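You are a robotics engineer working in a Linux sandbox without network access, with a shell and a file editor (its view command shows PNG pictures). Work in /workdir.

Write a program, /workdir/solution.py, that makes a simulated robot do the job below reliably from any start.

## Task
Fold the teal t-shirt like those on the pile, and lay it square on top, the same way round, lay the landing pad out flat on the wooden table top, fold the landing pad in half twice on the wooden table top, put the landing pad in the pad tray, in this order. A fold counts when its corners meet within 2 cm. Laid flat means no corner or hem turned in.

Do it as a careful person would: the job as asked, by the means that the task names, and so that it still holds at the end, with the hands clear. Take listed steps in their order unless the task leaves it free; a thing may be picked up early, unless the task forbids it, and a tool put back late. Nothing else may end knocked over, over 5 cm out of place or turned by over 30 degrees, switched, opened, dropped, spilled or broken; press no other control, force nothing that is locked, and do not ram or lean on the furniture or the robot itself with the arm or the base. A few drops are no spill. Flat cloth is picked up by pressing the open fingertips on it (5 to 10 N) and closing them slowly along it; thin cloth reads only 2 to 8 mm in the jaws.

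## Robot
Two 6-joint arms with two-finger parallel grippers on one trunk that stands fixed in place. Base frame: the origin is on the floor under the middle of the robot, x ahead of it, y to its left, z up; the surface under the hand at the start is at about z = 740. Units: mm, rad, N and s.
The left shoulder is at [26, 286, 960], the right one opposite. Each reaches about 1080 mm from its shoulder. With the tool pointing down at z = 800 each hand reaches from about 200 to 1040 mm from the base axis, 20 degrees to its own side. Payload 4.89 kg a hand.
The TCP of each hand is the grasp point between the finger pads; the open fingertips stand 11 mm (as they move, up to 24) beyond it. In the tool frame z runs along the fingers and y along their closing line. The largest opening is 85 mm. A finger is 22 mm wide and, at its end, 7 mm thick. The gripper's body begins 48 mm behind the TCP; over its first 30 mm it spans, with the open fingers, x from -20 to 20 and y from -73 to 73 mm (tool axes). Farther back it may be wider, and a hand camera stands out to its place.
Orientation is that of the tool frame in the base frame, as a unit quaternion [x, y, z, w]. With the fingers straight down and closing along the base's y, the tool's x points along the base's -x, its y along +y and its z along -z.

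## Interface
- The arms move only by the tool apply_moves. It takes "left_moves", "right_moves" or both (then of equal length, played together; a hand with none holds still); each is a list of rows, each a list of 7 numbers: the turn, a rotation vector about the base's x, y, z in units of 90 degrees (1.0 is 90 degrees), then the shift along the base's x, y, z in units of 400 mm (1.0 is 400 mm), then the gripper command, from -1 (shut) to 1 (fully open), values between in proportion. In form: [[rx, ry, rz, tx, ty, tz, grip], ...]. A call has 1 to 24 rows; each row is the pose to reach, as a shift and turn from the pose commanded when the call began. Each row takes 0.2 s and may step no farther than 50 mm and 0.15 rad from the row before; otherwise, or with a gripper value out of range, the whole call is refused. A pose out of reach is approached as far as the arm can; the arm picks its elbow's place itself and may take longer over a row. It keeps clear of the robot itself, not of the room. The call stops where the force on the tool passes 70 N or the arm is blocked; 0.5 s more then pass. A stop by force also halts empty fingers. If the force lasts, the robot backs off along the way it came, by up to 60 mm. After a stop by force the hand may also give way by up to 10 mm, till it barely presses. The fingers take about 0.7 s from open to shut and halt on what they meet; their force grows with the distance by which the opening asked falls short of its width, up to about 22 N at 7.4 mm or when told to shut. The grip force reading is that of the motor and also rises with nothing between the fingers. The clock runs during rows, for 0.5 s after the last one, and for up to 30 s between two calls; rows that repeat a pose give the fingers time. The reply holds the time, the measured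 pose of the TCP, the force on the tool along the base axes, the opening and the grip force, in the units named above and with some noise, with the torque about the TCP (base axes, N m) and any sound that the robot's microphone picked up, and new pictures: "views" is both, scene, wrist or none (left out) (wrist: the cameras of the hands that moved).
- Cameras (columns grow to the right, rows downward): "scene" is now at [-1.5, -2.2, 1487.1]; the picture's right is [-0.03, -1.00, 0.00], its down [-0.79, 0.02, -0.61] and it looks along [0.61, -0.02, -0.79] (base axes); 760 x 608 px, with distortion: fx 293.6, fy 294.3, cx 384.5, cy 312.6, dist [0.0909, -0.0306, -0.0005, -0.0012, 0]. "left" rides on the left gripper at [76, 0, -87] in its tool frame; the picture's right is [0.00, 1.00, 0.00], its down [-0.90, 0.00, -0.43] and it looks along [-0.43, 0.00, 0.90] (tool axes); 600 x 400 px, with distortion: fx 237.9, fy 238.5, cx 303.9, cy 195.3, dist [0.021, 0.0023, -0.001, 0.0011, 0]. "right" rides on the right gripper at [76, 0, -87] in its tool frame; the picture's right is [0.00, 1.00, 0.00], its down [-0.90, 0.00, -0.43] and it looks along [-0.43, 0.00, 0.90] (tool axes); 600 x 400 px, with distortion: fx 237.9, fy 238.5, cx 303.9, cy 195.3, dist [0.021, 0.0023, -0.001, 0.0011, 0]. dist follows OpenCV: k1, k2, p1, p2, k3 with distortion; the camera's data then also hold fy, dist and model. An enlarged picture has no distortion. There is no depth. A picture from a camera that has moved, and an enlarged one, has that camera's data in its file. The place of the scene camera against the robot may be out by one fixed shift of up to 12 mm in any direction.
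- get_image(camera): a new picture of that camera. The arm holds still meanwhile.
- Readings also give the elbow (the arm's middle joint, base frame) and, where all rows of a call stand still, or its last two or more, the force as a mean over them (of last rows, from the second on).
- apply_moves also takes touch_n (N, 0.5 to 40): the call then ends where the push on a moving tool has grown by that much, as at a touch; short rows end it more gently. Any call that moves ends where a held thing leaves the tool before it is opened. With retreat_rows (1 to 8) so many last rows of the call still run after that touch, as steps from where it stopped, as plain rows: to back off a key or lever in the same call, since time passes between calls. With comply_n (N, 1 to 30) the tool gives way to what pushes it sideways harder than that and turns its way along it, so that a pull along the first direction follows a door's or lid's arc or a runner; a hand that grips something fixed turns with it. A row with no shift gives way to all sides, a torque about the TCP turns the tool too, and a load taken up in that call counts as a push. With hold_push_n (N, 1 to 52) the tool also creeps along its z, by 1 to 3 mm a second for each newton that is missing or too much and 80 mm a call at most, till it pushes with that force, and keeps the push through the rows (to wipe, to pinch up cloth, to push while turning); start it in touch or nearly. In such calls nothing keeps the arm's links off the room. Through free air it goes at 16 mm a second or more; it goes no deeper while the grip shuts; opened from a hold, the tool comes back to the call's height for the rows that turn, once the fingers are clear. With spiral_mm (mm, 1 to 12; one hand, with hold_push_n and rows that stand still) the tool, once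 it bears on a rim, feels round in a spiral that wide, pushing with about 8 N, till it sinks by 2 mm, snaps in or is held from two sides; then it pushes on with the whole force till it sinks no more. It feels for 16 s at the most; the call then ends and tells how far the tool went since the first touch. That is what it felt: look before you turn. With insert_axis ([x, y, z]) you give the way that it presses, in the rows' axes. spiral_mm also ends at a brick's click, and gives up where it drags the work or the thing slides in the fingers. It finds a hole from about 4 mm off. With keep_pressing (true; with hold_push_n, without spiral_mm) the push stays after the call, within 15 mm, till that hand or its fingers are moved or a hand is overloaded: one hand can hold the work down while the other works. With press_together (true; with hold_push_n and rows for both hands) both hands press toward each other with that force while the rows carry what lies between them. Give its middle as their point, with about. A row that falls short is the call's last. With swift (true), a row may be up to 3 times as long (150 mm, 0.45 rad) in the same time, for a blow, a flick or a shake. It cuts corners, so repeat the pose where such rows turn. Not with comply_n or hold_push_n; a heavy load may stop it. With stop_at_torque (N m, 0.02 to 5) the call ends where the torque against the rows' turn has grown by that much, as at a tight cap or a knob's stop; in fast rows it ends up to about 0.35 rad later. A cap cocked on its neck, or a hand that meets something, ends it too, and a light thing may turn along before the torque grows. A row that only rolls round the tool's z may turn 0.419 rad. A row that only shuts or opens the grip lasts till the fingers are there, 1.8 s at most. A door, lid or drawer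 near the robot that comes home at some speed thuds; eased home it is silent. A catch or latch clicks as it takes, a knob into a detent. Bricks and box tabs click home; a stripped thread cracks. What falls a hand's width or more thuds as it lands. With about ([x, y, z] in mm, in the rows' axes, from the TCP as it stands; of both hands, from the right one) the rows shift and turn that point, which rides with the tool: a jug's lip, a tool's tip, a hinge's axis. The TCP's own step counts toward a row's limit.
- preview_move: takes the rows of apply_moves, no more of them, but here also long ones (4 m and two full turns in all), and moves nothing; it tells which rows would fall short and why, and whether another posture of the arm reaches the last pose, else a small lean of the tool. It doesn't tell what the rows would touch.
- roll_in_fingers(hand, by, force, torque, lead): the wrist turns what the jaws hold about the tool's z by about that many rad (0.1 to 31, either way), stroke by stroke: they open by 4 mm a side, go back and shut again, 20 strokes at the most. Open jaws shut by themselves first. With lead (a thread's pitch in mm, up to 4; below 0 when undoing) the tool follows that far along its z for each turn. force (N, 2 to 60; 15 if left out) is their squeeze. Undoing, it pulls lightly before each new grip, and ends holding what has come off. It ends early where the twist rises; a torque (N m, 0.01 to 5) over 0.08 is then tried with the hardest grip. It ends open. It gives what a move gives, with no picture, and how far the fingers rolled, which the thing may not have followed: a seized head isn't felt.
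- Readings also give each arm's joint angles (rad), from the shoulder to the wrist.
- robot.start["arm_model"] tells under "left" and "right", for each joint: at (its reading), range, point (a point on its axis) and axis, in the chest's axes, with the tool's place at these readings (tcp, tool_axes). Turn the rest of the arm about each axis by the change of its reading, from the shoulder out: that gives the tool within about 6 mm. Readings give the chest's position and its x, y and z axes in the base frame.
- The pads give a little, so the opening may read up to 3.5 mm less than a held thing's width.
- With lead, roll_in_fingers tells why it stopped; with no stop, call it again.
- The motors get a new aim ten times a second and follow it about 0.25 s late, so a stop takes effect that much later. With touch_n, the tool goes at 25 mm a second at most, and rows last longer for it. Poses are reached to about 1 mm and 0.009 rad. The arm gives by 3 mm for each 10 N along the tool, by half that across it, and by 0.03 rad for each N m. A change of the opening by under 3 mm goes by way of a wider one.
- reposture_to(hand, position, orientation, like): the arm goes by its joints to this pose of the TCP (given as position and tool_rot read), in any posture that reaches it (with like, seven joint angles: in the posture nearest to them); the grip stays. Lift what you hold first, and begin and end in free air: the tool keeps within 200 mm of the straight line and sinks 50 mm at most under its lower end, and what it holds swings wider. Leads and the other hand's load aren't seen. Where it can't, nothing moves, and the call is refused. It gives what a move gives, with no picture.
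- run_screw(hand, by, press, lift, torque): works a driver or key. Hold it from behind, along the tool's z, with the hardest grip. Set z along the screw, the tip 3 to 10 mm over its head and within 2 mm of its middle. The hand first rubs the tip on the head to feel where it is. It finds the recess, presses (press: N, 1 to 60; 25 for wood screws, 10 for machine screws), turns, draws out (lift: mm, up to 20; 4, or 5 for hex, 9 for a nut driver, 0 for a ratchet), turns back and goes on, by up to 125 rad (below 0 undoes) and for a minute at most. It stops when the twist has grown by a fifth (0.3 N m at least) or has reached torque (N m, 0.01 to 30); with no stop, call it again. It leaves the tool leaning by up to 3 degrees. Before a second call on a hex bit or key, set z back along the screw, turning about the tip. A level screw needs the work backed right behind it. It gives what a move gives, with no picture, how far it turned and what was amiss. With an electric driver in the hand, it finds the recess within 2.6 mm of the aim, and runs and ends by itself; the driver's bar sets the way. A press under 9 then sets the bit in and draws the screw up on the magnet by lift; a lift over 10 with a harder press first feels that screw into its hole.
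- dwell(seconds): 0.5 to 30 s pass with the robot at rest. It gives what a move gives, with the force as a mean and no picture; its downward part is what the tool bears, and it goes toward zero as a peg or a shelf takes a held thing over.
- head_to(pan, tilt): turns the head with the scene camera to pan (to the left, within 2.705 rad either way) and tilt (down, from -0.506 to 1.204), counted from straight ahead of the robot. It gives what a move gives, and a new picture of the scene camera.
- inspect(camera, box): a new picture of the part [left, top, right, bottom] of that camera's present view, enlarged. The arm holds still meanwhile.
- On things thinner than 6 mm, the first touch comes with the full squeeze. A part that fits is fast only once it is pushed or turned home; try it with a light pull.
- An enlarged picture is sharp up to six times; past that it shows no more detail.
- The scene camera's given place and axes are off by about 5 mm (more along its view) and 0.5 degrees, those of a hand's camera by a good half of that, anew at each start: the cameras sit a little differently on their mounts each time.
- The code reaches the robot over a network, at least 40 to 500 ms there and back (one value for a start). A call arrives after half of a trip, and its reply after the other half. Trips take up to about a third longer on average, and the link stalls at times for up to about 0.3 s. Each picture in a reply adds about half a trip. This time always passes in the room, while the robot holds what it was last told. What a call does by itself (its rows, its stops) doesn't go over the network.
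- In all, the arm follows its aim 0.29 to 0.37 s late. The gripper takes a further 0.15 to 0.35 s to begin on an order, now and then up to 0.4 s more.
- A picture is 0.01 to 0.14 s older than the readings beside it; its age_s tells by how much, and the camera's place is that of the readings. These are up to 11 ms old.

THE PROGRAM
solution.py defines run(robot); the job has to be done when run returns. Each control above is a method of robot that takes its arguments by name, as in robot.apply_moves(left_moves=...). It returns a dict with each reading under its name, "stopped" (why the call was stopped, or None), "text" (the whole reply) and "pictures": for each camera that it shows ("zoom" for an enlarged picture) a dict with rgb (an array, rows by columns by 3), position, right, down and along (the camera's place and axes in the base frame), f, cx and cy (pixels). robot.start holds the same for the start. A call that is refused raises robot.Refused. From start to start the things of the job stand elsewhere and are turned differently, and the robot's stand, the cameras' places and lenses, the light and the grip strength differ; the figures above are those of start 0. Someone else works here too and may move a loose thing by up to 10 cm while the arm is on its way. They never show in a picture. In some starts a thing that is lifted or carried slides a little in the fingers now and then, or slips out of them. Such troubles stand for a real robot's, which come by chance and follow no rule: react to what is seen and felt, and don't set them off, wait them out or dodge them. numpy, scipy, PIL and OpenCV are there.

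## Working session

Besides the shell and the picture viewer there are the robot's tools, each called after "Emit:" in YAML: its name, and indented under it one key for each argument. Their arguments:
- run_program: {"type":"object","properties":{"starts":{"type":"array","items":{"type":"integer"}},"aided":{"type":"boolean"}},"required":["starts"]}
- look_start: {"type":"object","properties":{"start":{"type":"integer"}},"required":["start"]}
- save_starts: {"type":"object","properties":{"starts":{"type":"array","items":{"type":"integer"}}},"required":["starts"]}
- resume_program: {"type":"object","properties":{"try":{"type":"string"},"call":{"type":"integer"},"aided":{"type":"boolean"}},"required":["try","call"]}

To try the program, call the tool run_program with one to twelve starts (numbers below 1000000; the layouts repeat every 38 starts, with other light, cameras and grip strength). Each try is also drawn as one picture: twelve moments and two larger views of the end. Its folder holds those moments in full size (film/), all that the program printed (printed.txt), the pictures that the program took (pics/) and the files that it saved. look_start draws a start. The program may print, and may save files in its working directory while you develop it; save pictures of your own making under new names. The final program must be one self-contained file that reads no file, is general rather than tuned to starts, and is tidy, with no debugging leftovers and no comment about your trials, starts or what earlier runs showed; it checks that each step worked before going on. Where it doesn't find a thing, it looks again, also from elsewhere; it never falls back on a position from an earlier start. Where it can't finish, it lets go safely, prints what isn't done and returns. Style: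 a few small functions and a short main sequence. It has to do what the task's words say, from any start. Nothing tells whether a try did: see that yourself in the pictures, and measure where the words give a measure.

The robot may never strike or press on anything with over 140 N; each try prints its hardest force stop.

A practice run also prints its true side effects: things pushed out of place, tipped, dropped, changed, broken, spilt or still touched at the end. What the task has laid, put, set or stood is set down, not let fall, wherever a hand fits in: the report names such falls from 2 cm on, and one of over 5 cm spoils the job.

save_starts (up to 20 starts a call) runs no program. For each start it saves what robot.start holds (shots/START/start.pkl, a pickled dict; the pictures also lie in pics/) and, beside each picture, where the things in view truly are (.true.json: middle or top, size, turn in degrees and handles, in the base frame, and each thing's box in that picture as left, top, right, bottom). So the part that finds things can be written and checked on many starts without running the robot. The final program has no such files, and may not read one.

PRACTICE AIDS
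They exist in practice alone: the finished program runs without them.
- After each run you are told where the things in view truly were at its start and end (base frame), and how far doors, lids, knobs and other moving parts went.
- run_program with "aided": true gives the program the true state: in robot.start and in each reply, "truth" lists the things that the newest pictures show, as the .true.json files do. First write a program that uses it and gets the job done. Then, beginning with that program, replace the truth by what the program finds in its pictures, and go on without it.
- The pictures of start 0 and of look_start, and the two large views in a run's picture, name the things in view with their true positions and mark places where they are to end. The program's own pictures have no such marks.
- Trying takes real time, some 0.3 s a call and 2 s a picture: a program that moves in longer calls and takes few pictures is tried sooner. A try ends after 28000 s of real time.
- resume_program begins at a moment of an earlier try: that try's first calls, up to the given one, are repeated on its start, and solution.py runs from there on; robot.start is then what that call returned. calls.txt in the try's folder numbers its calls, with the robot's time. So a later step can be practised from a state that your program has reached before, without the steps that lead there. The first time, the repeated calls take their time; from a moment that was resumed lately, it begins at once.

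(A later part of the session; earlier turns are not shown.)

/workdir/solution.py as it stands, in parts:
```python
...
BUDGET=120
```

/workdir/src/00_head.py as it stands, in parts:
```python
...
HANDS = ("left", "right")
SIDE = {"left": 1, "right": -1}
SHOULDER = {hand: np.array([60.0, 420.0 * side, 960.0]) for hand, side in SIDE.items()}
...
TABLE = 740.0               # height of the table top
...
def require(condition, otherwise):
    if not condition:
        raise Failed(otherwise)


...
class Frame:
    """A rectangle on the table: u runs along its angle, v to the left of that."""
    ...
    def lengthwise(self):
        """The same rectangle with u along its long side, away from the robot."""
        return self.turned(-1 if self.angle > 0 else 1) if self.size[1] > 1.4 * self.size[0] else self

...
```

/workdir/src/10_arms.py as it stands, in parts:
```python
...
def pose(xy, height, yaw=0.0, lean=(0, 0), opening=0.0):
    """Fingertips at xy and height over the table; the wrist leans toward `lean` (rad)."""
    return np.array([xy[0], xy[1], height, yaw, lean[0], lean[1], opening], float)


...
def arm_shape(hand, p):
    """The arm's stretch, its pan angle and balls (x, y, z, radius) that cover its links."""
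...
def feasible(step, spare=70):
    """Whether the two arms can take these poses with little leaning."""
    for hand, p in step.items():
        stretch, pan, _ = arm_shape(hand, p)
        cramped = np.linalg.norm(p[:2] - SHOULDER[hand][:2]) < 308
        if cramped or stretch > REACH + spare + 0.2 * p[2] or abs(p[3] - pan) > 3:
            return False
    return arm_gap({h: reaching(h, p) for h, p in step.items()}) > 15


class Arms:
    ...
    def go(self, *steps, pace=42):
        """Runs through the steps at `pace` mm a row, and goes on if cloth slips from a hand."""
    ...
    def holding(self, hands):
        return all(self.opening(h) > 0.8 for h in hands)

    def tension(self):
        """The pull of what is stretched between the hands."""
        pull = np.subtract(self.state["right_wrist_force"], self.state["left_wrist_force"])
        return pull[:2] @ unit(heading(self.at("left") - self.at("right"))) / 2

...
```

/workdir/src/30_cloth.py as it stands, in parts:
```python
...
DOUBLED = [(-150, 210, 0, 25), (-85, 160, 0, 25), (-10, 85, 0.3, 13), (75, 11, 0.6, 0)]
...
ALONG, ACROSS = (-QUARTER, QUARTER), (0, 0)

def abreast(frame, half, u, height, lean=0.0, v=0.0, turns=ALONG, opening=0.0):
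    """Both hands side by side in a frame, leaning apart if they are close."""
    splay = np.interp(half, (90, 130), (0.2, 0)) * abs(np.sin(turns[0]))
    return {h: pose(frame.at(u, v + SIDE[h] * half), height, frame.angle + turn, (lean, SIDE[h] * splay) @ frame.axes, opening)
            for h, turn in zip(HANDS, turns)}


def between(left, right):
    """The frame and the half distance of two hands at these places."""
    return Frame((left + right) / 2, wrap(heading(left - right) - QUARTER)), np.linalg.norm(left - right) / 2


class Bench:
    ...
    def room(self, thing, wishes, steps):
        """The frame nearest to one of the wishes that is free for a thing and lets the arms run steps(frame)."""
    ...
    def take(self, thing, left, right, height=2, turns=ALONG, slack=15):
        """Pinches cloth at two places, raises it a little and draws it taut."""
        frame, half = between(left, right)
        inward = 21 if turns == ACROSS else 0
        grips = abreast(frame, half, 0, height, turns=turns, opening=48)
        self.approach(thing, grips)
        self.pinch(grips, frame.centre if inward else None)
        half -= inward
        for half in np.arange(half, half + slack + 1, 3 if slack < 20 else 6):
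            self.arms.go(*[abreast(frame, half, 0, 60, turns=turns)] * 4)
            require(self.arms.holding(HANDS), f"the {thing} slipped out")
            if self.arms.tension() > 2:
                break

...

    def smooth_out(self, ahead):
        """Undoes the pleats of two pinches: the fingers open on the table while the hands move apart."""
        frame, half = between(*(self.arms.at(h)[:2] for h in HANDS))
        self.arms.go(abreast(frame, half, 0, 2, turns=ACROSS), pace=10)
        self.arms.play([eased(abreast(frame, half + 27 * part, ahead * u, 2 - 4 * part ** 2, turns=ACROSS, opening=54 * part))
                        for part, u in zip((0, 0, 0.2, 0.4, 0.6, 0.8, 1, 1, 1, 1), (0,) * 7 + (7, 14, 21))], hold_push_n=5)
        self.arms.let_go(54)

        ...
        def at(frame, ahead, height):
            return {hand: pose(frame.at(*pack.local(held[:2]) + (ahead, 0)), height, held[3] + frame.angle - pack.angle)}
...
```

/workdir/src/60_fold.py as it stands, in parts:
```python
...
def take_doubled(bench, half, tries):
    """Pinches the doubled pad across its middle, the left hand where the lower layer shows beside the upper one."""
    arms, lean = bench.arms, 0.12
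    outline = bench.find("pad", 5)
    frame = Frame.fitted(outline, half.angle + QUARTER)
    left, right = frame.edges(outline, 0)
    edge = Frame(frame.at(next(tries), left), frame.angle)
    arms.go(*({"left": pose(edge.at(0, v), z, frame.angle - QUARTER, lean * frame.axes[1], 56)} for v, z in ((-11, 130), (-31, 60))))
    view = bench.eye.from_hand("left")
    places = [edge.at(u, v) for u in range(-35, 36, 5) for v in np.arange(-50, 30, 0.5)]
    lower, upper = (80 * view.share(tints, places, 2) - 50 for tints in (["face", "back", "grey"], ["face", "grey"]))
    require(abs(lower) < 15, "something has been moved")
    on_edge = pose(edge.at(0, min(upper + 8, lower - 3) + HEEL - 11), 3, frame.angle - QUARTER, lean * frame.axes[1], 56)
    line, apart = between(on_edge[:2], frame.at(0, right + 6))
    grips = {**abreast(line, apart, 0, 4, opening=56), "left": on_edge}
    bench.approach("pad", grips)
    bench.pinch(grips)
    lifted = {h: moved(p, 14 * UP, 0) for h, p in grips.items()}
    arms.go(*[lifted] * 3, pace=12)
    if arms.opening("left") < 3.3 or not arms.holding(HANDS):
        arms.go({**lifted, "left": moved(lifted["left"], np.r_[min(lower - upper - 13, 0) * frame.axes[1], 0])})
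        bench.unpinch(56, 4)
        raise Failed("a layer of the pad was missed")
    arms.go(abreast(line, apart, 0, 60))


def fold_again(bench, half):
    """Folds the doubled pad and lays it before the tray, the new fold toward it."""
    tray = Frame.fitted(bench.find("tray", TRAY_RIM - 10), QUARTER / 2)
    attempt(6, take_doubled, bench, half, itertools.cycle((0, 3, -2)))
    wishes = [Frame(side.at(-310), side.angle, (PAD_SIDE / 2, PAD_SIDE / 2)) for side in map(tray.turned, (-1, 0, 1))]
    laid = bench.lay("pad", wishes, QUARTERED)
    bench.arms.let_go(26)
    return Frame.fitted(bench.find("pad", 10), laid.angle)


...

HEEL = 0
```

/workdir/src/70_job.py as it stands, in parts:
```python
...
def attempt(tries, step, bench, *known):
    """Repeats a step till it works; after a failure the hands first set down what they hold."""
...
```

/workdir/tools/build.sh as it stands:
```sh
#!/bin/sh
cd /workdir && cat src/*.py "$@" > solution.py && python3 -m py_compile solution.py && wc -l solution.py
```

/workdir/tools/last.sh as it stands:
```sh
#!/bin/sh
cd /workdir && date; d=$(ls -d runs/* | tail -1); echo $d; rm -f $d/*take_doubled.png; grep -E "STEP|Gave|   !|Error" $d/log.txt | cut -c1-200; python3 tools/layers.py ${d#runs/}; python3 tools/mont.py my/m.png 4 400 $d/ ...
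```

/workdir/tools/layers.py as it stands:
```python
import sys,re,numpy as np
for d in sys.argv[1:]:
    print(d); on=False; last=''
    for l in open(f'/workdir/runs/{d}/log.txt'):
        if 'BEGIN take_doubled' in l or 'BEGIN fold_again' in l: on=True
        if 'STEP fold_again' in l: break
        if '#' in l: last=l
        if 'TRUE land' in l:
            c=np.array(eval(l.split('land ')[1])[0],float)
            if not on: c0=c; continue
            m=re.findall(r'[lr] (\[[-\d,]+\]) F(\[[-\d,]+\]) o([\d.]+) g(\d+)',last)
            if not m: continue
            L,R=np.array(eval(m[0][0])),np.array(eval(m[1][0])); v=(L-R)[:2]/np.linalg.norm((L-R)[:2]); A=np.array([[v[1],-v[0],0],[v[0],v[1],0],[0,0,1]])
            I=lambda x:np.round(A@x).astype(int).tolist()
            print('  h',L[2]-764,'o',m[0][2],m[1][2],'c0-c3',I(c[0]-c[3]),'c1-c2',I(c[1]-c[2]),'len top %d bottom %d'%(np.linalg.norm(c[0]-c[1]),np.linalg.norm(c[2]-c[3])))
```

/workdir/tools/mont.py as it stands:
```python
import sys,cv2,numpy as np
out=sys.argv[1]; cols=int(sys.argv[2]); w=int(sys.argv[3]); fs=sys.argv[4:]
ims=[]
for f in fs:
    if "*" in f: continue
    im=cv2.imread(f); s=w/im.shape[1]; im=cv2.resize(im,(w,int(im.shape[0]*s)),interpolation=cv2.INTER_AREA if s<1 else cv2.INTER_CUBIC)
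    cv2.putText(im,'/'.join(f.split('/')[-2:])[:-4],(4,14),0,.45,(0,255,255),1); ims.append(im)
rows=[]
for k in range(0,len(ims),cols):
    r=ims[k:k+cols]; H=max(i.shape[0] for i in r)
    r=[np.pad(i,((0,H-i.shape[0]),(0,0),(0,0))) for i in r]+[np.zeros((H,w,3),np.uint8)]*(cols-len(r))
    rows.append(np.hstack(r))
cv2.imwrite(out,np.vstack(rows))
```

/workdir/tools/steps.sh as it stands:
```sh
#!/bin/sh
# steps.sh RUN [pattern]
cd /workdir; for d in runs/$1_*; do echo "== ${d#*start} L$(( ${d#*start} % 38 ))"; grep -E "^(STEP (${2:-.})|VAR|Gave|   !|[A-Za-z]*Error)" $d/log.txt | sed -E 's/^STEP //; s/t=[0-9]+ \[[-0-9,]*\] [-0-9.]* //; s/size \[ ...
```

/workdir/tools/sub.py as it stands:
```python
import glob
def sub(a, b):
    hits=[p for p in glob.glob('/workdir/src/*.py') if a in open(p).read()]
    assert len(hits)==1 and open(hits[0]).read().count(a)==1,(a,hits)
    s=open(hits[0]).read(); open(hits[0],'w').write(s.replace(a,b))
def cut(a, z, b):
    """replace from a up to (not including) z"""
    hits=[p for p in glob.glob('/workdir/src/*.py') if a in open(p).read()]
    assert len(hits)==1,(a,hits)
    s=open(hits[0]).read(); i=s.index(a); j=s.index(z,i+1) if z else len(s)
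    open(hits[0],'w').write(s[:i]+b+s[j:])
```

Emit:
resume_program:
  try: "030_start82"
  call: 93
  aided: true

```text
start 82: the program ran to its end; ended at 231 s after 46 calls; force stops 0; side effects: none; picture: runs/046_start82/film.png
truly, at the start (base frame, mm): teal t-shirt middle [556.0, -100.0, 742.0], its own corners (two of the hem, then the upper outer ends) [[325.0, 67.0, 742.0], [325.0, -267.0, 742.0], [671.0, -352.0, 743.0], [671.0, 152.0, 743.0]], the middle of its top edge [759.0, -100.0, 742.0], 100% lying open; landing pad middle [477.0, 309.0, 741.0], its own corners [[291.0, 514.0, 741.0], [277.0, 132.0, 741.0], [653.0, 111.0, 745.0], [668.0, 492.0, 747.0]], 100% lying open; wooden table top top [655.0, -100.0, 740.0], turned -90.0 degrees; pad tray top [810.0, 490.0, 744.0], turned 25.0 degrees; pad tray middle [810.0, 490.0, 757.0], turned 25.0 degrees
truly, at the end (base frame, mm): teal t-shirt middle [496.0, -731.0, 772.0], its own corners (two of the hem, then the upper outer ends) [[432.0, -710.0, 741.0], [461.0, -790.0, 742.0], [508.0, -774.0, 741.0], [480.0, -651.0, 741.0]], the middle of its top edge [545.0, -736.0, 742.0], 20% lying open; landing pad middle [622.0, 56.0, 745.0], its own corners [[490.0, 70.0, 741.0], [504.0, 100.0, 743.0], [500.0, 53.0, 744.0], [494.0, 58.0, 742.0]], 28% lying open; wooden table top top [655.0, -100.0, 740.0], turned -90.0 degrees; pad tray top [810.0, 490.0, 744.0], turned 25.0 degrees; folded teal t-shirt middle [495.0, -505.0, 771.0], turned -89.0 degrees; folded teal t-shirt middle [505.0, -501.0, 750.0], turned -91.0 degrees; pad tray middle [810.0, 490.0, 757.0], turned 25.0 degrees
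```

```bash
cd /workdir && tools/last.sh
```

```text
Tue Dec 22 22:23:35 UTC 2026
runs/046_start82
STEP pre [[198,95],[-182,89],[-188,83],[187,90]] [3,4,1,1] d03 [11,4,2] d12 [6,7,3] 0.0 0.0 T -0.1 top 13.0
STEP shifted [[199,85],[-161,104],[-185,87],[191,89]] [25,3,1,1] d03 [7,-4,24] d12 [25,17,2] 0.0 0.0 T 0.1 top 25.0
STEP take_doubled t=207 [553,17] 0.84 size [387,193] centres top 22.5 bottom 3.2 top 85 open 0.42 ok
STEP w 93.91468786820101
STEP hang [[-134,83],[-163,102],[-152,66],[-144,79]] [26,63,28,26] d03 [9,5,0] d12 [-11,35,35] 3.7 3.1 T 5.3 top 228.0
STEP laid [[-102,82],[-73,99],[-104,63],[-105,69]] [1,3,4,2] d03 [3,12,-1] d12 [31,37,-1] 3.9 3.1 T 5.3 top 33.0
STEP end [[-102,82],[-73,99],[-103,62],[-105,69]] [1,3,4,2] d03 [3,12,-1] d12 [30,37,-1] 0.0 0.1 T 0.1 top 30.0
STEP fold_tilt t=230 [616,60] 0.63 size [206,202] corners [[-6,4],[23,20],[-8,-16],[-10,-8]] max 47 top 30 open 0.28 ok
046_start82
  h 2 o 3.9 3.1 c0-c3 [15, 1, 6] c1-c2 [24, 17, 2] len top 327 bottom 336
  h 60 o 3.7 3.1 c0-c3 [14, 1, 5] c1-c2 [25, 17, 2] len top 287 bottom 298
  h 70 o 3.7 3.1 c0-c3 [13, 2, 7] c1-c2 [24, 17, 2] len top 266 bottom 276
  h 69 o 3.7 3.1 c0-c3 [12, 0, 6] c1-c2 [24, 16, 2] len top 258 bottom 271
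  h 69 o 3.7 3.1 c0-c3 [14, 1, 5] c1-c2 [26, 16, 2] len top 253 bottom 265
  h 210 o 3.7 3.1 c0-c3 [8, 5, 0] c1-c2 [-11, 35, 35] len top 51 bottom 16
  h 10 o 3.9 3.1 c0-c3 [3, 12, -1] c1-c2 [30, 38, -1] len top 34 bottom 7
```

View /workdir/my/m.png

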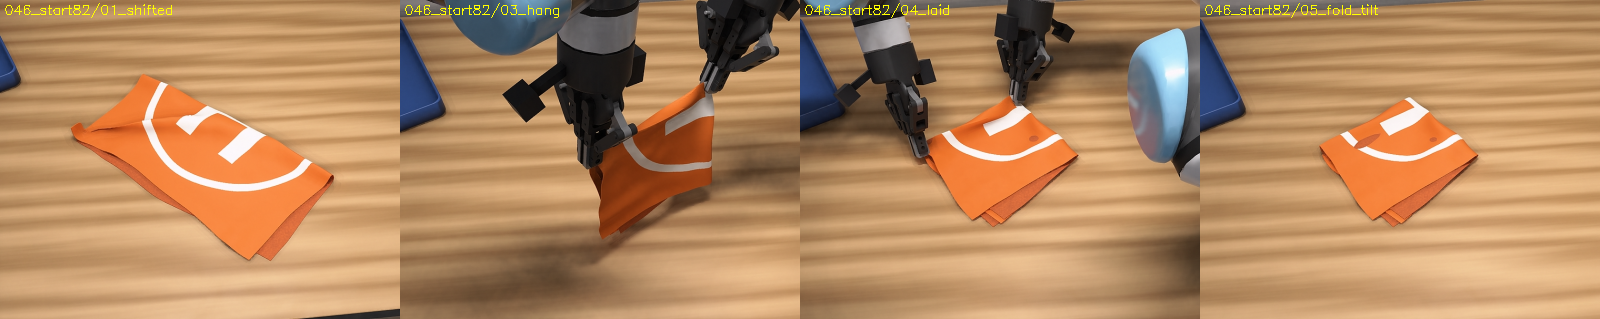

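```bash
cd /workdir && python3 - <<'E'
import sys; sys.path.insert(0,'tools')
from sub import *
cut('def abreast','def between','''def abreast(frame, half, u, height, lean=0.0, v=0.0, turns=ALONG, opening=0.0, tilts=None):
    """Both hands side by side in a frame; unless their tilts to the left are given, they lean apart if they are close."""
    tilts = tilts or np.interp(half, (90, 130), (0.2, 0)) * abs(np.sin(turns[0])) * np.array([1, -1])
    return {h: pose(frame.at(u, v + SIDE[h] * half), height, frame.angle + turn, (lean, tilt) @ frame.axes, opening)
            for h, turn, tilt in zip(HANDS, turns, tilts)}


''')
cut('        half -= inward\n','    def smooth_out','''        self.tauten(frame, half - inward, slack, turns=turns)

    def tauten(self, frame, half, slack, pull=2, **stance):
        """Raises what both hands hold a little and moves them apart till it pulls."""
        for half in np.arange(half, half + slack + 1, 3 if slack < 20 else 6):
            self.arms.go(*[abreast(frame, half, 0, 60, **stance)] * 4)
            require(self.arms.holding(HANDS), "the cloth slipped out")
            if self.arms.tension() > pull:
                break

    def lay(self, thing, wishes, way, tilts=None):
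        """Lifts what both hands hold till it hangs, and lays it down near one of the wishes."""
        here, half = between(*(self.arms.at(h)[:2] for h in HANDS))
        half -= max(self.arms.tension() - 4, 0) / 1.5
        stance = {"turns": [self.arms.at(h)[3] - here.angle for h in HANDS], "tilts": tilts}

        def steps(frame):
            return [abreast(frame, half, *point, **stance) for point in way]
        frame = self.room(thing, wishes, lambda f: steps(f) + [abreast(f.lengthwise(), f.size.min() / 2 - 20, 0, 0)])
        first, *rest = steps(frame)
        halfway = Frame((3 * here.centre + frame.at(way[0][0])) / 4, (3 * here.angle + frame.angle) / 4)
        self.arms.go(abreast(halfway, half, 0, way[0][1], **stance), *[first] * 5, pace=28)
        self.arms.go(*rest, pace=18 if way[0][1] < 300 else 22)
        self.pinched = [p[:2] for p in rest[-1].values()]
        return frame

''')
sub('    arms.go(abreast(line, apart, 0, 60))\n','    bench.tauten(line, apart, 18, 3, tilts=TILTS)\n')
sub('bench.lay("pad", wishes, QUARTERED)','bench.lay("pad", wishes, QUARTERED, TILTS)')
sub('HEEL = 0\n','HEEL = 3\nTILTS = (-0.5, -0.7)\n')
sub('''        stretch, pan, _ = arm_shape(hand, p)
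        cramped = np.linalg.norm(p[:2] - SHOULDER[hand][:2]) < 308
''','''        stretch, pan, balls = arm_shape(hand, p)
        cramped = np.linalg.norm(p[:2] - SHOULDER[hand][:2]) < 308 or (balls[3:-7] @ (0, 0, 1, -1)).min() < TABLE + 30
''')
E
cat > dev/x.py <<'E'
STARTS = [76, 78, 79, 80, 83, 84, 85, 86, 77, 81, 99, 107]
VAR = STARTS.index(K) if K in STARTS else 0; BUDGET = 330
TILTS, _l = [((-0.5, -0.7), 0.36), ((-0.5, -0.7), 0.52), ((0.2, -0.2), 0.36), ((0.2, -0.7), 0.36)][VAR % 4]
QUARTERED = np.multiply(DOUBLED, (1, 1, _l / 0.6, 0)) + (0, 3, 0, 0)
def trial(bench):
    pad = attempt(1, fold_pad, bench, iter([True]))
    attempt(1, put_in_tray, bench, pad)
def even_corners(*a): return 0
E
tools/build.sh dev/spy.py dev/padonly.py dev/x.py
```

```text
1058 solution.py
```

Emit:
run_program:
  starts: [76,78,79,80,83,84,85,86,77,81,99,107]
  aided: true

```text
start 76: the program ran to its end; ended at 215 s after 115 calls; force stops 0; side effects: none; picture: runs/047_start76/film.png
truly, at the start (base frame, mm): teal t-shirt middle [606.0, -300.0, 742.0], its own corners (two of the hem, then the upper outer ends) [[375.0, -133.0, 742.0], [375.0, -466.0, 742.0], [721.0, -552.0, 743.0], [721.0, -47.0, 743.0]], the middle of its top edge [809.0, -300.0, 742.0], 100% lying open; landing pad middle [520.0, 118.0, 741.0], its own corners [[302.0, 285.0, 731.0], [355.0, -93.0, 741.0], [729.0, -44.0, 744.0], [675.0, 334.0, 741.0]], 100% lying open; wooden table top top [705.0, -300.0, 740.0], turned -90.0 degrees; pad tray top [910.0, 336.0, 744.0], turned -171.0 degrees
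truly, at the end (base frame, mm): teal t-shirt middle [541.0, -949.0, 774.0], its own corners (two of the hem, then the upper outer ends) [[470.0, -898.0, 741.0], [444.0, -982.0, 742.0], [547.0, -1018.0, 741.0], [533.0, -920.0, 741.0]], the middle of its top edge [564.0, -888.0, 743.0], 19% lying open; landing pad middle [902.0, 316.0, 750.0], its own corners [[799.0, 393.0, 745.0], [804.0, 381.0, 751.0], [791.0, 370.0, 749.0], [789.0, 375.0, 747.0]], 27% lying open; wooden table top top [705.0, -300.0, 740.0], turned -90.0 degrees; pad tray top [910.0, 336.0, 744.0], turned -171.0 degrees; folded teal t-shirt middle [545.0, -704.0, 771.0], turned -89.0 degrees; folded teal t-shirt middle [555.0, -700.0, 750.0], turned -91.0 degrees

start 78: the program ran to its end; ended at 258 s after 116 calls; force stops 0; side effects: none; picture: runs/047_start78/film.png
truly, at the start (base frame, mm): teal t-shirt middle [506.0, -150.0, 742.0], its own corners (two of the hem, then the upper outer ends) [[275.0, 17.0, 742.0], [275.0, -317.0, 742.0], [621.0, -402.0, 743.0], [621.0, 102.0, 743.0]], the middle of its top edge [709.0, -150.0, 742.0], 100% lying open; landing pad middle [399.0, 246.0, 740.0], its own corners [[210.0, 445.0, 731.0], [207.0, 63.0, 728.0], [581.0, 54.0, 747.0], [586.0, 435.0, 741.0]], 100% lying open; wooden table top top [605.0, -150.0, 740.0], turned -90.0 degrees; pad tray top [803.0, 288.0, 744.0], turned -163.0 degrees; pad tray middle [803.0, 288.0, 757.0], turned -163.0 degrees; folded teal t-shirt middle [445.0, -555.0, 771.0], turned -89.0 degrees; folded teal t-shirt middle [455.0, -551.0, 750.0], turned -91.0 degrees
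truly, at the end (base frame, mm): teal t-shirt middle [432.0, -786.0, 777.0], its own corners (two of the hem, then the upper outer ends) [[383.0, -769.0, 741.0], [345.0, -831.0, 742.0], [427.0, -797.0, 741.0], [403.0, -704.0, 741.0]], the middle of its top edge [504.0, -807.0, 742.0], 19% lying open; landing pad middle [808.0, 282.0, 748.0], its own corners [[694.0, 341.0, 745.0], [714.0, 366.0, 746.0], [698.0, 337.0, 749.0], [694.0, 340.0, 747.0]], 28% lying open; wooden table top top [605.0, -150.0, 740.0], turned -90.0 degrees; pad tray top [803.0, 288.0, 744.0], turned -163.0 degrees; folded teal t-shirt middle [445.0, -555.0, 771.0], turned -89.0 degrees; folded teal t-shirt middle [455.0, -551.0, 750.0], turned -91.0 degrees

start 79: the program ran to its end; ended at 242 s after 116 calls; force stops 0; side effects: none; picture: runs/047_start79/film.png
truly, at the start (base frame, mm): teal t-shirt middle [606.0, -150.0, 742.0], its own corners (two of the hem, then the upper outer ends) [[375.0, 17.0, 742.0], [375.0, -316.0, 742.0], [721.0, -402.0, 743.0], [721.0, 102.0, 743.0]], the middle of its top edge [809.0, -150.0, 742.0], 100% lying open; landing pad middle [483.0, 261.0, 739.0], its own corners [[313.0, 435.0, 686.0], [313.0, 56.0, 731.0], [686.0, 92.0, 748.0], [644.0, 471.0, 741.0]], 100% lying open; wooden table top top [705.0, -150.0, 740.0], turned -90.0 degrees; pad tray top [868.0, 253.0, 744.0], turned 1.0 degrees; pad tray middle [868.0, 253.0, 757.0], turned 1.0 degrees; folded teal t-shirt middle [545.0, -555.0, 771.0], turned -89.0 degrees; folded teal t-shirt middle [555.0, -551.0, 750.0], turned -91.0 degrees
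truly, at the end (base frame, mm): teal t-shirt middle [542.0, -766.0, 773.0], its own corners (two of the hem, then the upper outer ends) [[485.0, -785.0, 741.0], [444.0, -841.0, 742.0], [527.0, -849.0, 741.0], [540.0, -735.0, 741.0]], the middle of its top edge [609.0, -723.0, 743.0], 21% lying open; landing pad middle [871.0, 249.0, 749.0], its own corners [[788.0, 356.0, 745.0], [779.0, 330.0, 750.0], [780.0, 325.0, 748.0], [778.0, 335.0, 746.0]], 27% lying open; wooden table top top [705.0, -150.0, 740.0], turned -90.0 degrees; pad tray top [868.0, 253.0, 744.0], turned 0.0 degrees; folded teal t-shirt middle [545.0, -555.0, 771.0], turned -89.0 degrees; folded teal t-shirt middle [555.0, -551.0, 750.0], turned -91.0 degrees

start 80: the program ran to its end; ended at 195 s after 100 calls; force stops 0; side effects: none; picture: runs/047_start80/film.png
truly, at the start (base frame, mm): teal t-shirt middle [606.0, -300.0, 742.0], its own corners (two of the hem, then the upper outer ends) [[375.0, -133.0, 742.0], [375.0, -466.0, 742.0], [721.0, -552.0, 743.0], [721.0, -47.0, 742.0]], the middle of its top edge [809.0, -300.0, 742.0], 100% lying open; landing pad middle [531.0, 105.0, 741.0], its own corners [[324.0, 289.0, 741.0], [350.0, -92.0, 741.0], [727.0, -72.0, 746.0], [702.0, 308.0, 741.0]], 100% lying open; wooden table top top [705.0, -300.0, 740.0], turned -90.0 degrees; pad tray top [895.0, 173.0, 744.0], turned -64.0 degrees; pad tray middle [895.0, 173.0, 757.0], turned -64.0 degrees; folded teal t-shirt middle [545.0, -704.0, 771.0], turned -89.0 degrees; folded teal t-shirt middle [555.0, -700.0, 750.0], turned -91.0 degrees
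truly, at the end (base frame, mm): teal t-shirt middle [530.0, -943.0, 776.0], its own corners (two of the hem, then the upper outer ends) [[441.0, -907.0, 741.0], [448.0, -1002.0, 742.0], [533.0, -1016.0, 741.0], [543.0, -877.0, 741.0]], the middle of its top edge [564.0, -977.0, 742.0], 19% lying open; landing pad middle [612.0, 11.0, 749.0], its own corners [[491.0, 86.0, 741.0], [502.0, 82.0, 743.0], [510.0, -19.0, 746.0], [568.0, -42.0, 741.0]], 31% lying open; wooden table top top [705.0, -300.0, 740.0], turned -90.0 degrees; pad tray top [895.0, 173.0, 744.0], turned -64.0 degrees; folded teal t-shirt middle [545.0, -704.0, 771.0], turned -89.0 degrees; folded teal t-shirt middle [555.0, -700.0, 750.0], turned -91.0 degrees

start 83: the program ran to its end; ended at 263 s after 132 calls; force stops 0; side effects: none; picture: runs/047_start83/film.png
truly, at the start (base frame, mm): teal t-shirt middle [556.0, -200.0, 742.0], its own corners (two of the hem, then the upper outer ends) [[325.0, -33.0, 742.0], [325.0, -366.0, 742.0], [671.0, -452.0, 743.0], [671.0, 52.0, 743.0]], the middle of its top edge [759.0, -200.0, 742.0], 100% lying open; landing pad middle [432.0, 218.0, 739.0], its own corners [[259.0, 431.0, 727.0], [267.0, 52.0, 686.0], [598.0, 13.0, 749.0], [631.0, 393.0, 741.0]], 99% lying open; wooden table top top [655.0, -200.0, 740.0], turned -90.0 degrees; pad tray top [787.0, 396.0, 744.0], turned 6.0 degrees; pad tray middle [787.0, 396.0, 757.0], turned 6.0 degrees
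truly, at the end (base frame, mm): teal t-shirt middle [492.0, -827.0, 775.0], its own corners (two of the hem, then the upper outer ends) [[433.0, -810.0, 741.0], [397.0, -882.0, 742.0], [489.0, -913.0, 741.0], [489.0, -836.0, 741.0]], the middle of its top edge [604.0, -815.0, 751.0], 18% lying open; landing pad middle [794.0, 391.0, 748.0], its own corners [[702.0, 478.0, 745.0], [707.0, 473.0, 750.0], [688.0, 464.0, 749.0], [686.0, 459.0, 745.0]], 27% lying open; wooden table top top [655.0, -200.0, 740.0], turned -90.0 degrees; pad tray top [788.0, 396.0, 744.0], turned 6.0 degrees; folded teal t-shirt middle [495.0, -605.0, 771.0], turned -89.0 degrees; folded teal t-shirt middle [505.0, -601.0, 750.0], turned -91.0 degrees; pad tray middle [788.0, 396.0, 757.0], turned 6.0 degrees

start 84: the program ran to its end; ended at 264 s after 132 calls; force stops 1, the hardest at 70 N; side effects: none; picture: runs/047_start84/film.png
truly, at the start (base frame, mm): teal t-shirt middle [506.0, -250.0, 742.0], its own corners (two of the hem, then the upper outer ends) [[275.0, -83.0, 742.0], [275.0, -416.0, 742.0], [621.0, -502.0, 743.0], [621.0, 2.0, 743.0]], the middle of its top edge [709.0, -250.0, 742.0], 100% lying open; landing pad middle [379.0, 159.0, 738.0], its own corners [[212.0, 336.0, 685.0], [209.0, -44.0, 726.0], [580.0, -13.0, 748.0], [543.0, 367.0, 741.0]], 98% lying open; wooden table top top [605.0, -250.0, 740.0], turned -90.0 degrees; pad tray top [732.0, 375.0, 744.0], turned -18.0 degrees; pad tray middle [732.0, 375.0, 757.0], turned -18.0 degrees
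truly, at the end (base frame, mm): teal t-shirt middle [435.0, -898.0, 777.0], its own corners (two of the hem, then the upper outer ends) [[379.0, -831.0, 742.0], [385.0, -889.0, 741.0], [467.0, -951.0, 741.0], [449.0, -839.0, 741.0]], the middle of its top edge [469.0, -868.0, 748.0], 18% lying open; landing pad middle [739.0, 377.0, 749.0], its own corners [[614.0, 330.0, 745.0], [625.0, 340.0, 751.0], [631.0, 316.0, 749.0], [629.0, 316.0, 747.0]], 27% lying open; wooden table top top [605.0, -250.0, 740.0], turned -90.0 degrees; pad tray top [732.0, 375.0, 744.0], turned -18.0 degrees; folded teal t-shirt middle [445.0, -655.0, 771.0], turned -89.0 degrees; folded teal t-shirt middle [455.0, -651.0, 750.0], turned -91.0 degrees; pad tray middle [732.0, 375.0, 757.0], turned -18.0 degrees

start 85: the program ran to its end; ended at 238 s after 124 calls; force stops 0; side effects: none; picture: runs/047_start85/film.png
truly, at the start (base frame, mm): teal t-shirt middle [556.0, -200.0, 742.0], its own corners (two of the hem, then the upper outer ends) [[325.0, -33.0, 742.0], [325.0, -367.0, 742.0], [671.0, -452.0, 743.0], [671.0, 52.0, 743.0]], the middle of its top edge [759.0, -200.0, 742.0], 100% lying open; landing pad middle [457.0, 218.0, 740.0], its own corners [[319.0, 458.0, 741.0], [259.0, 90.0, 690.0], [587.0, -12.0, 747.0], [684.0, 356.0, 741.0]], 100% lying open; wooden table top top [655.0, -200.0, 740.0], turned -90.0 degrees; pad tray top [830.0, 377.0, 744.0], turned 174.0 degrees; pad tray middle [830.0, 377.0, 757.0], turned 174.0 degrees
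truly, at the end (base frame, mm): teal t-shirt middle [485.0, -829.0, 776.0], its own corners (two of the hem, then the upper outer ends) [[420.0, -860.0, 741.0], [381.0, -889.0, 742.0], [497.0, -922.0, 741.0], [466.0, -803.0, 741.0]], the middle of its top edge [502.0, -780.0, 746.0], 19% lying open; landing pad middle [832.0, 379.0, 749.0], its own corners [[752.0, 491.0, 745.0], [772.0, 483.0, 749.0], [752.0, 467.0, 748.0], [750.0, 477.0, 747.0]], 27% lying open; wooden table top top [655.0, -200.0, 740.0], turned -90.0 degrees; pad tray top [830.0, 377.0, 744.0], turned 173.0 degrees; folded teal t-shirt middle [495.0, -605.0, 771.0], turned -89.0 degrees; folded teal t-shirt middle [505.0, -601.0, 750.0], turned -91.0 degrees

start 86: the program ran to its end; ended at 234 s after 123 calls; force stops 0; side effects: none; picture: runs/047_start86/film.png
truly, at the start (base frame, mm): teal t-shirt middle [606.0, -100.0, 742.0], its own corners (two of the hem, then the upper outer ends) [[375.0, 67.0, 742.0], [375.0, -266.0, 742.0], [721.0, -352.0, 743.0], [721.0, 152.0, 743.0]], the middle of its top edge [809.0, -100.0, 742.0], 100% lying open; landing pad middle [505.0, 331.0, 741.0], its own corners [[309.0, 525.0, 733.0], [315.0, 143.0, 738.0], [692.0, 144.0, 749.0], [686.0, 526.0, 741.0]], 100% lying open; wooden table top top [705.0, -100.0, 740.0], turned -90.0 degrees; pad tray top [856.0, 327.0, 744.0], turned -1.0 degrees; folded teal t-shirt middle [545.0, -505.0, 771.0], turned -89.0 degrees; folded teal t-shirt middle [555.0, -501.0, 750.0], turned -91.0 degrees; pad tray middle [856.0, 327.0, 757.0], turned -1.0 degrees
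truly, at the end (base frame, mm): teal t-shirt middle [534.0, -732.0, 777.0], its own corners (two of the hem, then the upper outer ends) [[477.0, -759.0, 742.0], [419.0, -779.0, 742.0], [536.0, -813.0, 741.0], [539.0, -707.0, 741.0]], the middle of its top edge [561.0, -642.0, 744.0], 19% lying open; landing pad middle [854.0, 330.0, 748.0], its own corners [[778.0, 432.0, 745.0], [776.0, 425.0, 752.0], [772.0, 420.0, 748.0], [771.0, 427.0, 747.0]], 27% lying open; wooden table top top [705.0, -100.0, 740.0], turned -90.0 degrees; pad tray top [856.0, 327.0, 744.0], turned -1.0 degrees; folded teal t-shirt middle [545.0, -505.0, 771.0], turned -89.0 degrees; folded teal t-shirt middle [555.0, -501.0, 750.0], turned -91.0 degrees

start 77: the program ran to its end; ended at 288 s after 153 calls; force stops 1, the hardest at 70 N; side effects: none; picture: runs/047_start77/film.png
truly, at the start (base frame, mm): teal t-shirt middle [456.0, -250.0, 742.0], its own corners (two of the hem, then the upper outer ends) [[225.0, -83.0, 742.0], [225.0, -416.0, 742.0], [571.0, -502.0, 743.0], [571.0, 2.0, 743.0]], the middle of its top edge [659.0, -250.0, 742.0], 100% lying open; landing pad middle [353.0, 119.0, 755.0], its own corners [[246.0, 233.0, 754.0], [243.0, 23.0, 741.0], [459.0, 27.0, 741.0], [457.0, 218.0, 741.0]], 35% lying open; wooden table top top [555.0, -250.0, 740.0], turned -90.0 degrees; pad tray top [665.0, 365.0, 744.0], turned -89.0 degrees; pad tray middle [665.0, 365.0, 757.0], turned -89.0 degrees
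truly, at the end (base frame, mm): teal t-shirt middle [381.0, -874.0, 774.0], its own corners (two of the hem, then the upper outer ends) [[333.0, -836.0, 741.0], [311.0, -933.0, 742.0], [368.0, -958.0, 741.0], [369.0, -824.0, 741.0]], the middle of its top edge [451.0, -914.0, 746.0], 20% lying open; landing pad middle [575.0, -19.0, 742.0], its own corners [[385.0, 176.0, 741.0], [384.0, -201.0, 742.0], [760.0, -204.0, 741.0], [739.0, 109.0, 747.0]], 100% lying open; wooden table top top [555.0, -250.0, 740.0], turned -90.0 degrees; pad tray top [665.0, 365.0, 744.0], turned -89.0 degrees; folded teal t-shirt middle [395.0, -655.0, 771.0], turned -89.0 degrees; folded teal t-shirt middle [405.0, -651.0, 750.0], turned -91.0 degrees; pad tray middle [665.0, 365.0, 757.0], turned -89.0 degrees

start 81: the program ran to its end; ended at 336 s after 166 calls; force stops 1, the hardest at 70 N; side effects: none; picture: runs/047_start81/film.png
truly, at the start (base frame, mm): teal t-shirt middle [556.0, -250.0, 742.0], its own corners (two of the hem, then the upper outer ends) [[325.0, -83.0, 742.0], [325.0, -416.0, 742.0], [671.0, -502.0, 743.0], [671.0, 3.0, 743.0]], the middle of its top edge [759.0, -250.0, 742.0], 100% lying open; landing pad middle [453.0, 119.0, 755.0], its own corners [[346.0, 233.0, 754.0], [343.0, 23.0, 741.0], [559.0, 27.0, 741.0], [557.0, 219.0, 741.0]], 35% lying open; wooden table top top [655.0, -250.0, 740.0], turned -90.0 degrees; pad tray top [736.0, 277.0, 744.0], turned 85.0 degrees; pad tray middle [736.0, 277.0, 757.0], turned 85.0 degrees; folded teal t-shirt middle [495.0, -654.0, 771.0], turned -89.0 degrees; folded teal t-shirt middle [505.0, -650.0, 750.0], turned -91.0 degrees
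truly, at the end (base frame, mm): teal t-shirt middle [486.0, -874.0, 771.0], its own corners (two of the hem, then the upper outer ends) [[411.0, -877.0, 741.0], [411.0, -969.0, 742.0], [480.0, -947.0, 741.0], [501.0, -828.0, 741.0]], the middle of its top edge [507.0, -945.0, 750.0], 22% lying open; landing pad middle [519.0, -76.0, 742.0], its own corners [[581.0, 133.0, 742.0], [334.0, -152.0, 745.0], [334.0, -157.0, 741.0], [579.0, 120.0, 741.0]], 54% lying open; wooden table top top [655.0, -250.0, 740.0], turned -90.0 degrees; pad tray top [736.0, 277.0, 744.0], turned 85.0 degrees; folded teal t-shirt middle [495.0, -654.0, 771.0], turned -89.0 degrees; folded teal t-shirt middle [505.0, -650.0, 750.0], turned -91.0 degrees; pad tray middle [736.0, 277.0, 757.0], turned 85.0 degrees

start 99: the program ran to its end; ended at 285 s after 138 calls; force stops 1, the hardest at 70 N; side effects: none; picture: runs/047_start99/film.png
truly, at the start (base frame, mm): teal t-shirt middle [506.0, -250.0, 742.0], its own corners (two of the hem, then the upper outer ends) [[275.0, -83.0, 742.0], [275.0, -416.0, 742.0], [621.0, -502.0, 743.0], [621.0, 2.0, 743.0]], the middle of its top edge [709.0, -250.0, 742.0], 100% lying open; landing pad middle [403.0, 119.0, 755.0], its own corners [[296.0, 233.0, 754.0], [293.0, 23.0, 741.0], [509.0, 27.0, 741.0], [507.0, 218.0, 741.0]], 35% lying open; wooden table top top [605.0, -250.0, 740.0], turned -90.0 degrees; pad tray top [708.0, 386.0, 744.0], turned 8.0 degrees; pad tray middle [708.0, 386.0, 757.0], turned 8.0 degrees
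truly, at the end (base frame, mm): teal t-shirt middle [442.0, -883.0, 775.0], its own corners (two of the hem, then the upper outer ends) [[379.0, -858.0, 741.0], [342.0, -867.0, 742.0], [442.0, -991.0, 741.0], [393.0, -838.0, 741.0]], the middle of its top edge [477.0, -926.0, 741.0], 20% lying open; landing pad middle [569.0, -17.0, 742.0], its own corners [[370.0, 92.0, 741.0], [383.0, -197.0, 741.0], [759.0, -193.0, 741.0], [744.0, 111.0, 741.0]], 90% lying open; wooden table top top [605.0, -250.0, 740.0], turned -90.0 degrees; pad tray top [708.0, 386.0, 744.0], turned 8.0 degrees; folded teal t-shirt middle [445.0, -655.0, 771.0], turned -89.0 degrees; folded teal t-shirt middle [455.0, -651.0, 750.0], turned -91.0 degrees; pad tray middle [708.0, 386.0, 757.0], turned 8.0 degrees

start 107: the program ran to its end; ended at 226 s after 118 calls; force stops 0; side effects: none; picture: runs/047_start107/film.png
truly, at the start (base frame, mm): teal t-shirt middle [556.0, -200.0, 742.0], its own corners (two of the hem, then the upper outer ends) [[325.0, -33.0, 742.0], [325.0, -366.0, 742.0], [671.0, -452.0, 743.0], [671.0, 52.0, 743.0]], the middle of its top edge [759.0, -200.0, 742.0], 100% lying open; landing pad middle [427.0, 232.0, 737.0], its own corners [[300.0, 479.0, 741.0], [268.0, 117.0, 649.0], [541.0, -6.0, 741.0], [658.0, 357.0, 748.0]], 97% lying open; wooden table top top [655.0, -200.0, 740.0], turned -90.0 degrees; pad tray top [832.0, 359.0, 744.0], turned 137.0 degrees; pad tray middle [832.0, 359.0, 757.0], turned 137.0 degrees
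truly, at the end (base frame, mm): teal t-shirt middle [491.0, -827.0, 776.0], its own corners (two of the hem, then the upper outer ends) [[439.0, -839.0, 742.0], [448.0, -883.0, 742.0], [470.0, -878.0, 741.0], [496.0, -746.0, 741.0]], the middle of its top edge [584.0, -805.0, 742.0], 20% lying open; landing pad middle [594.0, 89.0, 747.0], its own corners [[459.0, 139.0, 741.0], [467.0, 123.0, 743.0], [505.0, -1.0, 741.0], [538.0, 24.0, 741.0]], 33% lying open; wooden table top top [655.0, -200.0, 740.0], turned -90.0 degrees; pad tray top [817.0, 322.0, 744.0], turned 131.0 degrees; folded teal t-shirt middle [495.0, -605.0, 771.0], turned -89.0 degrees; folded teal t-shirt middle [505.0, -601.0, 750.0], turned -91.0 degrees
```

```bash
cd /workdir; tools/steps.sh 047; python3 tools/mont.py my/m.png 6 300 runs/047_*/*fold_again.png runs/047_*/*put_in_tray.png
```

```text
== 107 L31
survey size [204,176]  pile [4,2]
hang_out size [204,176] sides [371,383,373,375] diag [531,531] turn -0.5 top 6 open 1.00 FAIL the pad's corners were not free
hang_out size [204,176] sides [356,382,375,381] diag [533,524] turn -0.5 top 13 open 1.00 FAIL the pad's corners were not free
hang_out size [204,176] sides [376,378,374,370] diag [530,530] turn -0.0 top 7 open 1.00
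lay_flat size [385,379] sides [376,378,374,370] diag [530,530] turn -0.0 top 7 open 1.00
fold_once size [198,384] pairs [-2,11] [-7,0] max 11 top 14 open 0.53
take_doubled size [384,198] centres top 7.0 bottom 3.2
fold_again size [236,244] corners [[23,72],[18,55],[-41,-61],[0,-66]] max 147 top 38 open 0.33
Gave up the second fold came out askew
== 76 L0
survey size [202,174]  pile [3,-1]
hang_out size [202,174] sides [372,381,377,376] diag [537,528] turn -0.0 top 6 open 1.00
lay_flat size [380,377] sides [372,381,377,376] diag [537,528] turn -0.0 top 6 open 1.00
fold_once size [194,385] pairs [-2,14] [-7,4] max 14 top 13 open 0.54
take_doubled size [385,194] centres top 11.1 bottom -2.1
fold_again size [201,187] corners [[6,9],[-1,4],[-2,-9],[-3,-5]] max 20 top 45 open 0.25
put_in_tray size [287,264] corners [[5,13],[8,0],[-6,-9],[-7,-4]] max 25 top 33 open 0.27
== 77 L1
survey size [207,177]  pile [4,-3]
draw_out size [271,363] sides [206,376,299,220] diag [308,448] turn 0.1 top 52 open 0.54
   ! call 48 stopped in row 1 (left hand): the held thing left the tool
hang_out size [271,363] sides [205,314,275,220] diag [294,409] turn 0.2 top 50 open 0.51 FAIL a pinch missed the cloth
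   ! call 59 stopped in row 6 (left hand): the force on the tool passed its limit at 70 N
hang_out size [271,363] sides [228,379,377,326] diag [482,429] turn -0.1 top 37 open 0.88
lay_flat size [370,370] sides [228,379,377,326] diag [482,429] turn -0.1 top 37 open 0.88 FAIL the pad does not lie flat
hang_out size [370,370] sides [323,370,375,342] diag [531,462] turn -0.3 top 18 open 0.94
lay_flat size [375,379] sides [323,370,375,342] diag [531,462] turn -0.3 top 18 open 0.94 FAIL the pad does not lie flat
hang_out size [375,379] sides [356,380,373,348] diag [533,497] turn -0.1 top 10 open 1.00
lay_flat size [386,377] sides [356,380,373,348] diag [533,497] turn -0.1 top 10 open 1.00 FAIL the pad does not lie flat
hang_out size [386,377] sides [355,378,376,297] diag [534,454] turn -0.2 top 43 open 0.99
lay_flat size [389,373] sides [360,377,376,314] diag [534,471] turn -0.2 top 19 open 1.00 FAIL the pad does not lie flat
Gave up the pad does not lie flat
== 78 L2
survey size [208,177]  pile [6,3]
hang_out size [208,177] sides [377,380,377,379] diag [540,530] turn -0.0 top 4 open 1.00
lay_flat size [385,382] sides [377,380,377,379] diag [540,530] turn -0.0 top 4 open 1.00
fold_once size [198,385] pairs [-2,13] [-6,5] max 13 top 14 open 0.54
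take_doubled size [385,198] centres top 11.3 bottom 2.8
fold_again size [204,195] corners [[-8,-11],[17,24],[-3,-6],[-6,-7]] max 43 top 40 open 0.27
put_in_tray size [282,264] corners [[-7,-3],[19,15],[-5,-8],[-8,-4]] max 33 top 30 open 0.28
== 79 L3
survey size [203,175]  pile [4,-2]
hang_out size [203,175] sides [375,379,377,379] diag [537,531] turn -0.0 top 4 open 1.00
lay_flat size [386,382] sides [375,379,377,379] diag [537,531] turn -0.0 top 4 open 1.00
fold_once size [197,385] pairs [-7,10] [-6,4] max 12 top 12 open 0.54
take_doubled size [385,197] centres top 8.3 bottom 7.2
fold_again size [203,196] corners [[12,16],[0,-1],[-8,-13],[-4,-3]] max 35 top 26 open 0.28
put_in_tray size [282,267] corners [[7,19],[-2,-6],[-1,-11],[-3,-1]] max 32 top 32 open 0.27
== 80 L4
survey size [206,174]  pile [0,1]
hang_out size [206,174] sides [374,380,378,380] diag [539,530] turn 0.1 top 4 open 1.00
lay_flat size [384,382] sides [374,380,378,380] diag [539,530] turn 0.1 top 4 open 1.00
fold_once size [195,385] pairs [-4,16] [-5,6] max 16 top 12 open 0.53
take_doubled size [385,195] centres top 8.3 bottom 3.5
fold_again size [225,229] corners [[7,65],[14,56],[-30,-36],[9,-85]] max 149 top 36 open 0.31
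Gave up the second fold came out askew
== 81 L5
survey size [204,176]  pile [4,3]
draw_out size [273,362] sides [198,377,301,222] diag [304,449] turn 0.1 top 51 open 0.55
hang_out size [273,362] sides [249,319,350,337] diag [418,462] turn 0.3 top 29 open 0.84
lay_flat size [362,349] sides [249,319,350,337] diag [418,462] turn 0.3 top 29 open 0.84 FAIL the pad does not lie flat
hang_out size [362,349] sides [334,370,371,327] diag [526,461] turn -0.2 top 24 open 0.94
lay_flat size [387,362] sides [334,370,371,327] diag [526,461] turn -0.2 top 24 open 0.94 FAIL the pad does not lie flat
   ! call 97 stopped in row 7 (right hand): the force on the tool passed its limit at 70 N
hang_out size [387,362] sides [363,380,365,368] diag [530,514] turn -0.0 top 19 open 0.99
lay_flat size [383,379] sides [363,380,365,368] diag [530,514] turn -0.0 top 19 open 0.99 FAIL the pad does not lie flat
hang_out size [383,379] sides [370,376,374,375] diag [534,523] turn -0.0 top 8 open 1.00
lay_flat size [382,379] sides [370,376,374,375] diag [534,523] turn -0.0 top 8 open 1.00
fold_once size [203,359] pairs [-6,12] [-3,4] max 13 top 15 open 0.54
take_doubled size [359,203] centres top -0.8 bottom -8.6 FAIL budget
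fold_again size [359,203] corners [[192,-10],[-184,14],[-188,11],[181,-16]] max 13 top 15 open 0.54 FAIL budget
Gave up n step(bench, *known)
TimeoutError: budget
== 83 L7
survey size [202,174]  pile [0,-2]
hang_out size [202,174] sides [344,379,377,380] diag [540,506] turn -0.1 top 19 open 0.99 FAIL the pad's corners were not free
hang_out size [202,174] sides [344,381,378,381] diag [540,507] turn -0.2 top 20 open 1.00 FAIL the pad's corners were not free
hang_out size [202,174] sides [377,380,377,378] diag [541,528] turn -0.0 top 5 open 1.00
lay_flat size [386,381] sides [377,380,377,378] diag [541,528] turn -0.0 top 5 open 1.00
fold_once size [198,387] pairs [1,15] [-6,11] max 15 top 15 open 0.54
take_doubled size [388,198] centres top 10.5 bottom -4.0
fold_again size [198,191] corners [[18,9],[3,6],[-8,-5],[-13,-11]] max 36 top 39 open 0.25
put_in_tray size [283,266] corners [[7,9],[12,3],[-8,-4],[-11,-8]] max 26 top 35 open 0.27
== 84 L8
survey size [201,172]  pile [0,2]
hang_out size [201,172] sides [350,380,378,379] diag [541,509] turn 0.1 top 19 open 1.00 FAIL the pad's corners were not free
hang_out size [201,172] sides [361,379,377,379] diag [541,516] turn 0.1 top 17 open 1.00 FAIL the pad's corners were not free
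   ! call 56 stopped in row 2 (right hand): the force on the tool passed its limit at 70 N
hang_out size [201,172] sides [377,381,375,378] diag [541,528] turn -0.0 top 6 open 1.00
lay_flat size [388,381] sides [377,381,375,378] diag [541,528] turn -0.0 top 6 open 1.00
fold_once size [196,386] pairs [-4,12] [-4,8] max 13 top 14 open 0.54
take_doubled size [386,196] centres top 10.1 bottom 2.4
fold_again size [194,210] corners [[4,8],[9,8],[-7,-6],[-6,-9]] max 23 top 39 open 0.27
put_in_tray size [276,278] corners [[1,12],[14,4],[-7,-9],[-8,-7]] max 25 top 36 open 0.27
== 85 L9
survey size [202,174]  pile [2,1]
hang_out size [202,174] sides [337,380,379,380] diag [541,502] turn -0.3 top 22 open 0.98 FAIL the pad's corners were not free
hang_out size [202,174] sides [376,379,374,376] diag [537,527] turn -0.0 top 5 open 1.00
lay_flat size [386,380] sides [376,379,374,376] diag [537,527] turn -0.0 top 5 open 1.00
fold_once size [199,387] pairs [-2,15] [-8,4] max 15 top 14 open 0.54
take_doubled size [387,199] centres top 9.0 bottom 1.4
fold_again size [199,190] corners [[1,9],[10,8],[-5,-11],[-5,-5]] max 24 top 37 open 0.27
put_in_tray size [290,271] corners [[-6,11],[15,5],[-3,-13],[-6,-3]] max 26 top 46 open 0.27
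== 86 L10
survey size [206,177]  pile [4,2]
hang_out size [206,177] sides [336,379,377,379] diag [540,498] turn -0.1 top 20 open 0.97 FAIL the pad's corners were not free
hang_out size [206,177] sides [375,379,376,380] diag [537,530] turn -0.0 top 6 open 1.00
lay_flat size [385,381] sides [375,379,376,380] diag [537,530] turn -0.0 top 6 open 1.00
fold_once size [196,385] pairs [0,8] [-5,8] max 10 top 14 open 0.54
take_doubled size [385,196] centres top 6.5 bottom 4.7
fold_again size [201,187] corners [[7,4],[4,4],[-5,-7],[-6,-1]] max 17 top 39 open 0.25
put_in_tray size [283,268] corners [[4,6],[2,-1],[-2,-6],[-3,1]] max 14 top 25 open 0.27
== 99 L23
survey size [202,174]  pile [2,-6]
draw_out size [273,365] sides [201,376,300,218] diag [299,450] turn 0.1 top 51 open 0.54
   ! call 47 stopped in row 7 (right hand): the force on the tool passed its limit at 70 N
hang_out size [273,365] sides [344,361,373,341] diag [529,472] turn -0.1 top 13 open 0.99
lay_flat size [385,370] sides [344,361,373,341] diag [529,472] turn -0.1 top 13 open 0.99 FAIL the pad does not lie flat
hang_out size [385,370] sides [336,299,375,255] diag [480,418] turn -0.2 top 26 open 0.87
lay_flat size [379,330] sides [336,299,375,255] diag [480,418] turn -0.2 top 26 open 0.87 FAIL the pad does not lie flat
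hang_out size [379,330] sides [376,274,374,299] diag [469,474] turn 0.1 top 19 open 0.89
lay_flat size [385,336] sides [376,274,374,299] diag [469,474] turn 0.1 top 19 open 0.89 FAIL the pad does not lie flat
hang_out size [385,336] sides [374,289,376,304] diag [482,475] turn 0.1 top 19 open 0.90
lay_flat size [381,338] sides [374,289,376,304] diag [482,475] turn 0.1 top 19 open 0.90 FAIL the pad does not lie flat
Gave up the pad does not lie flat
```

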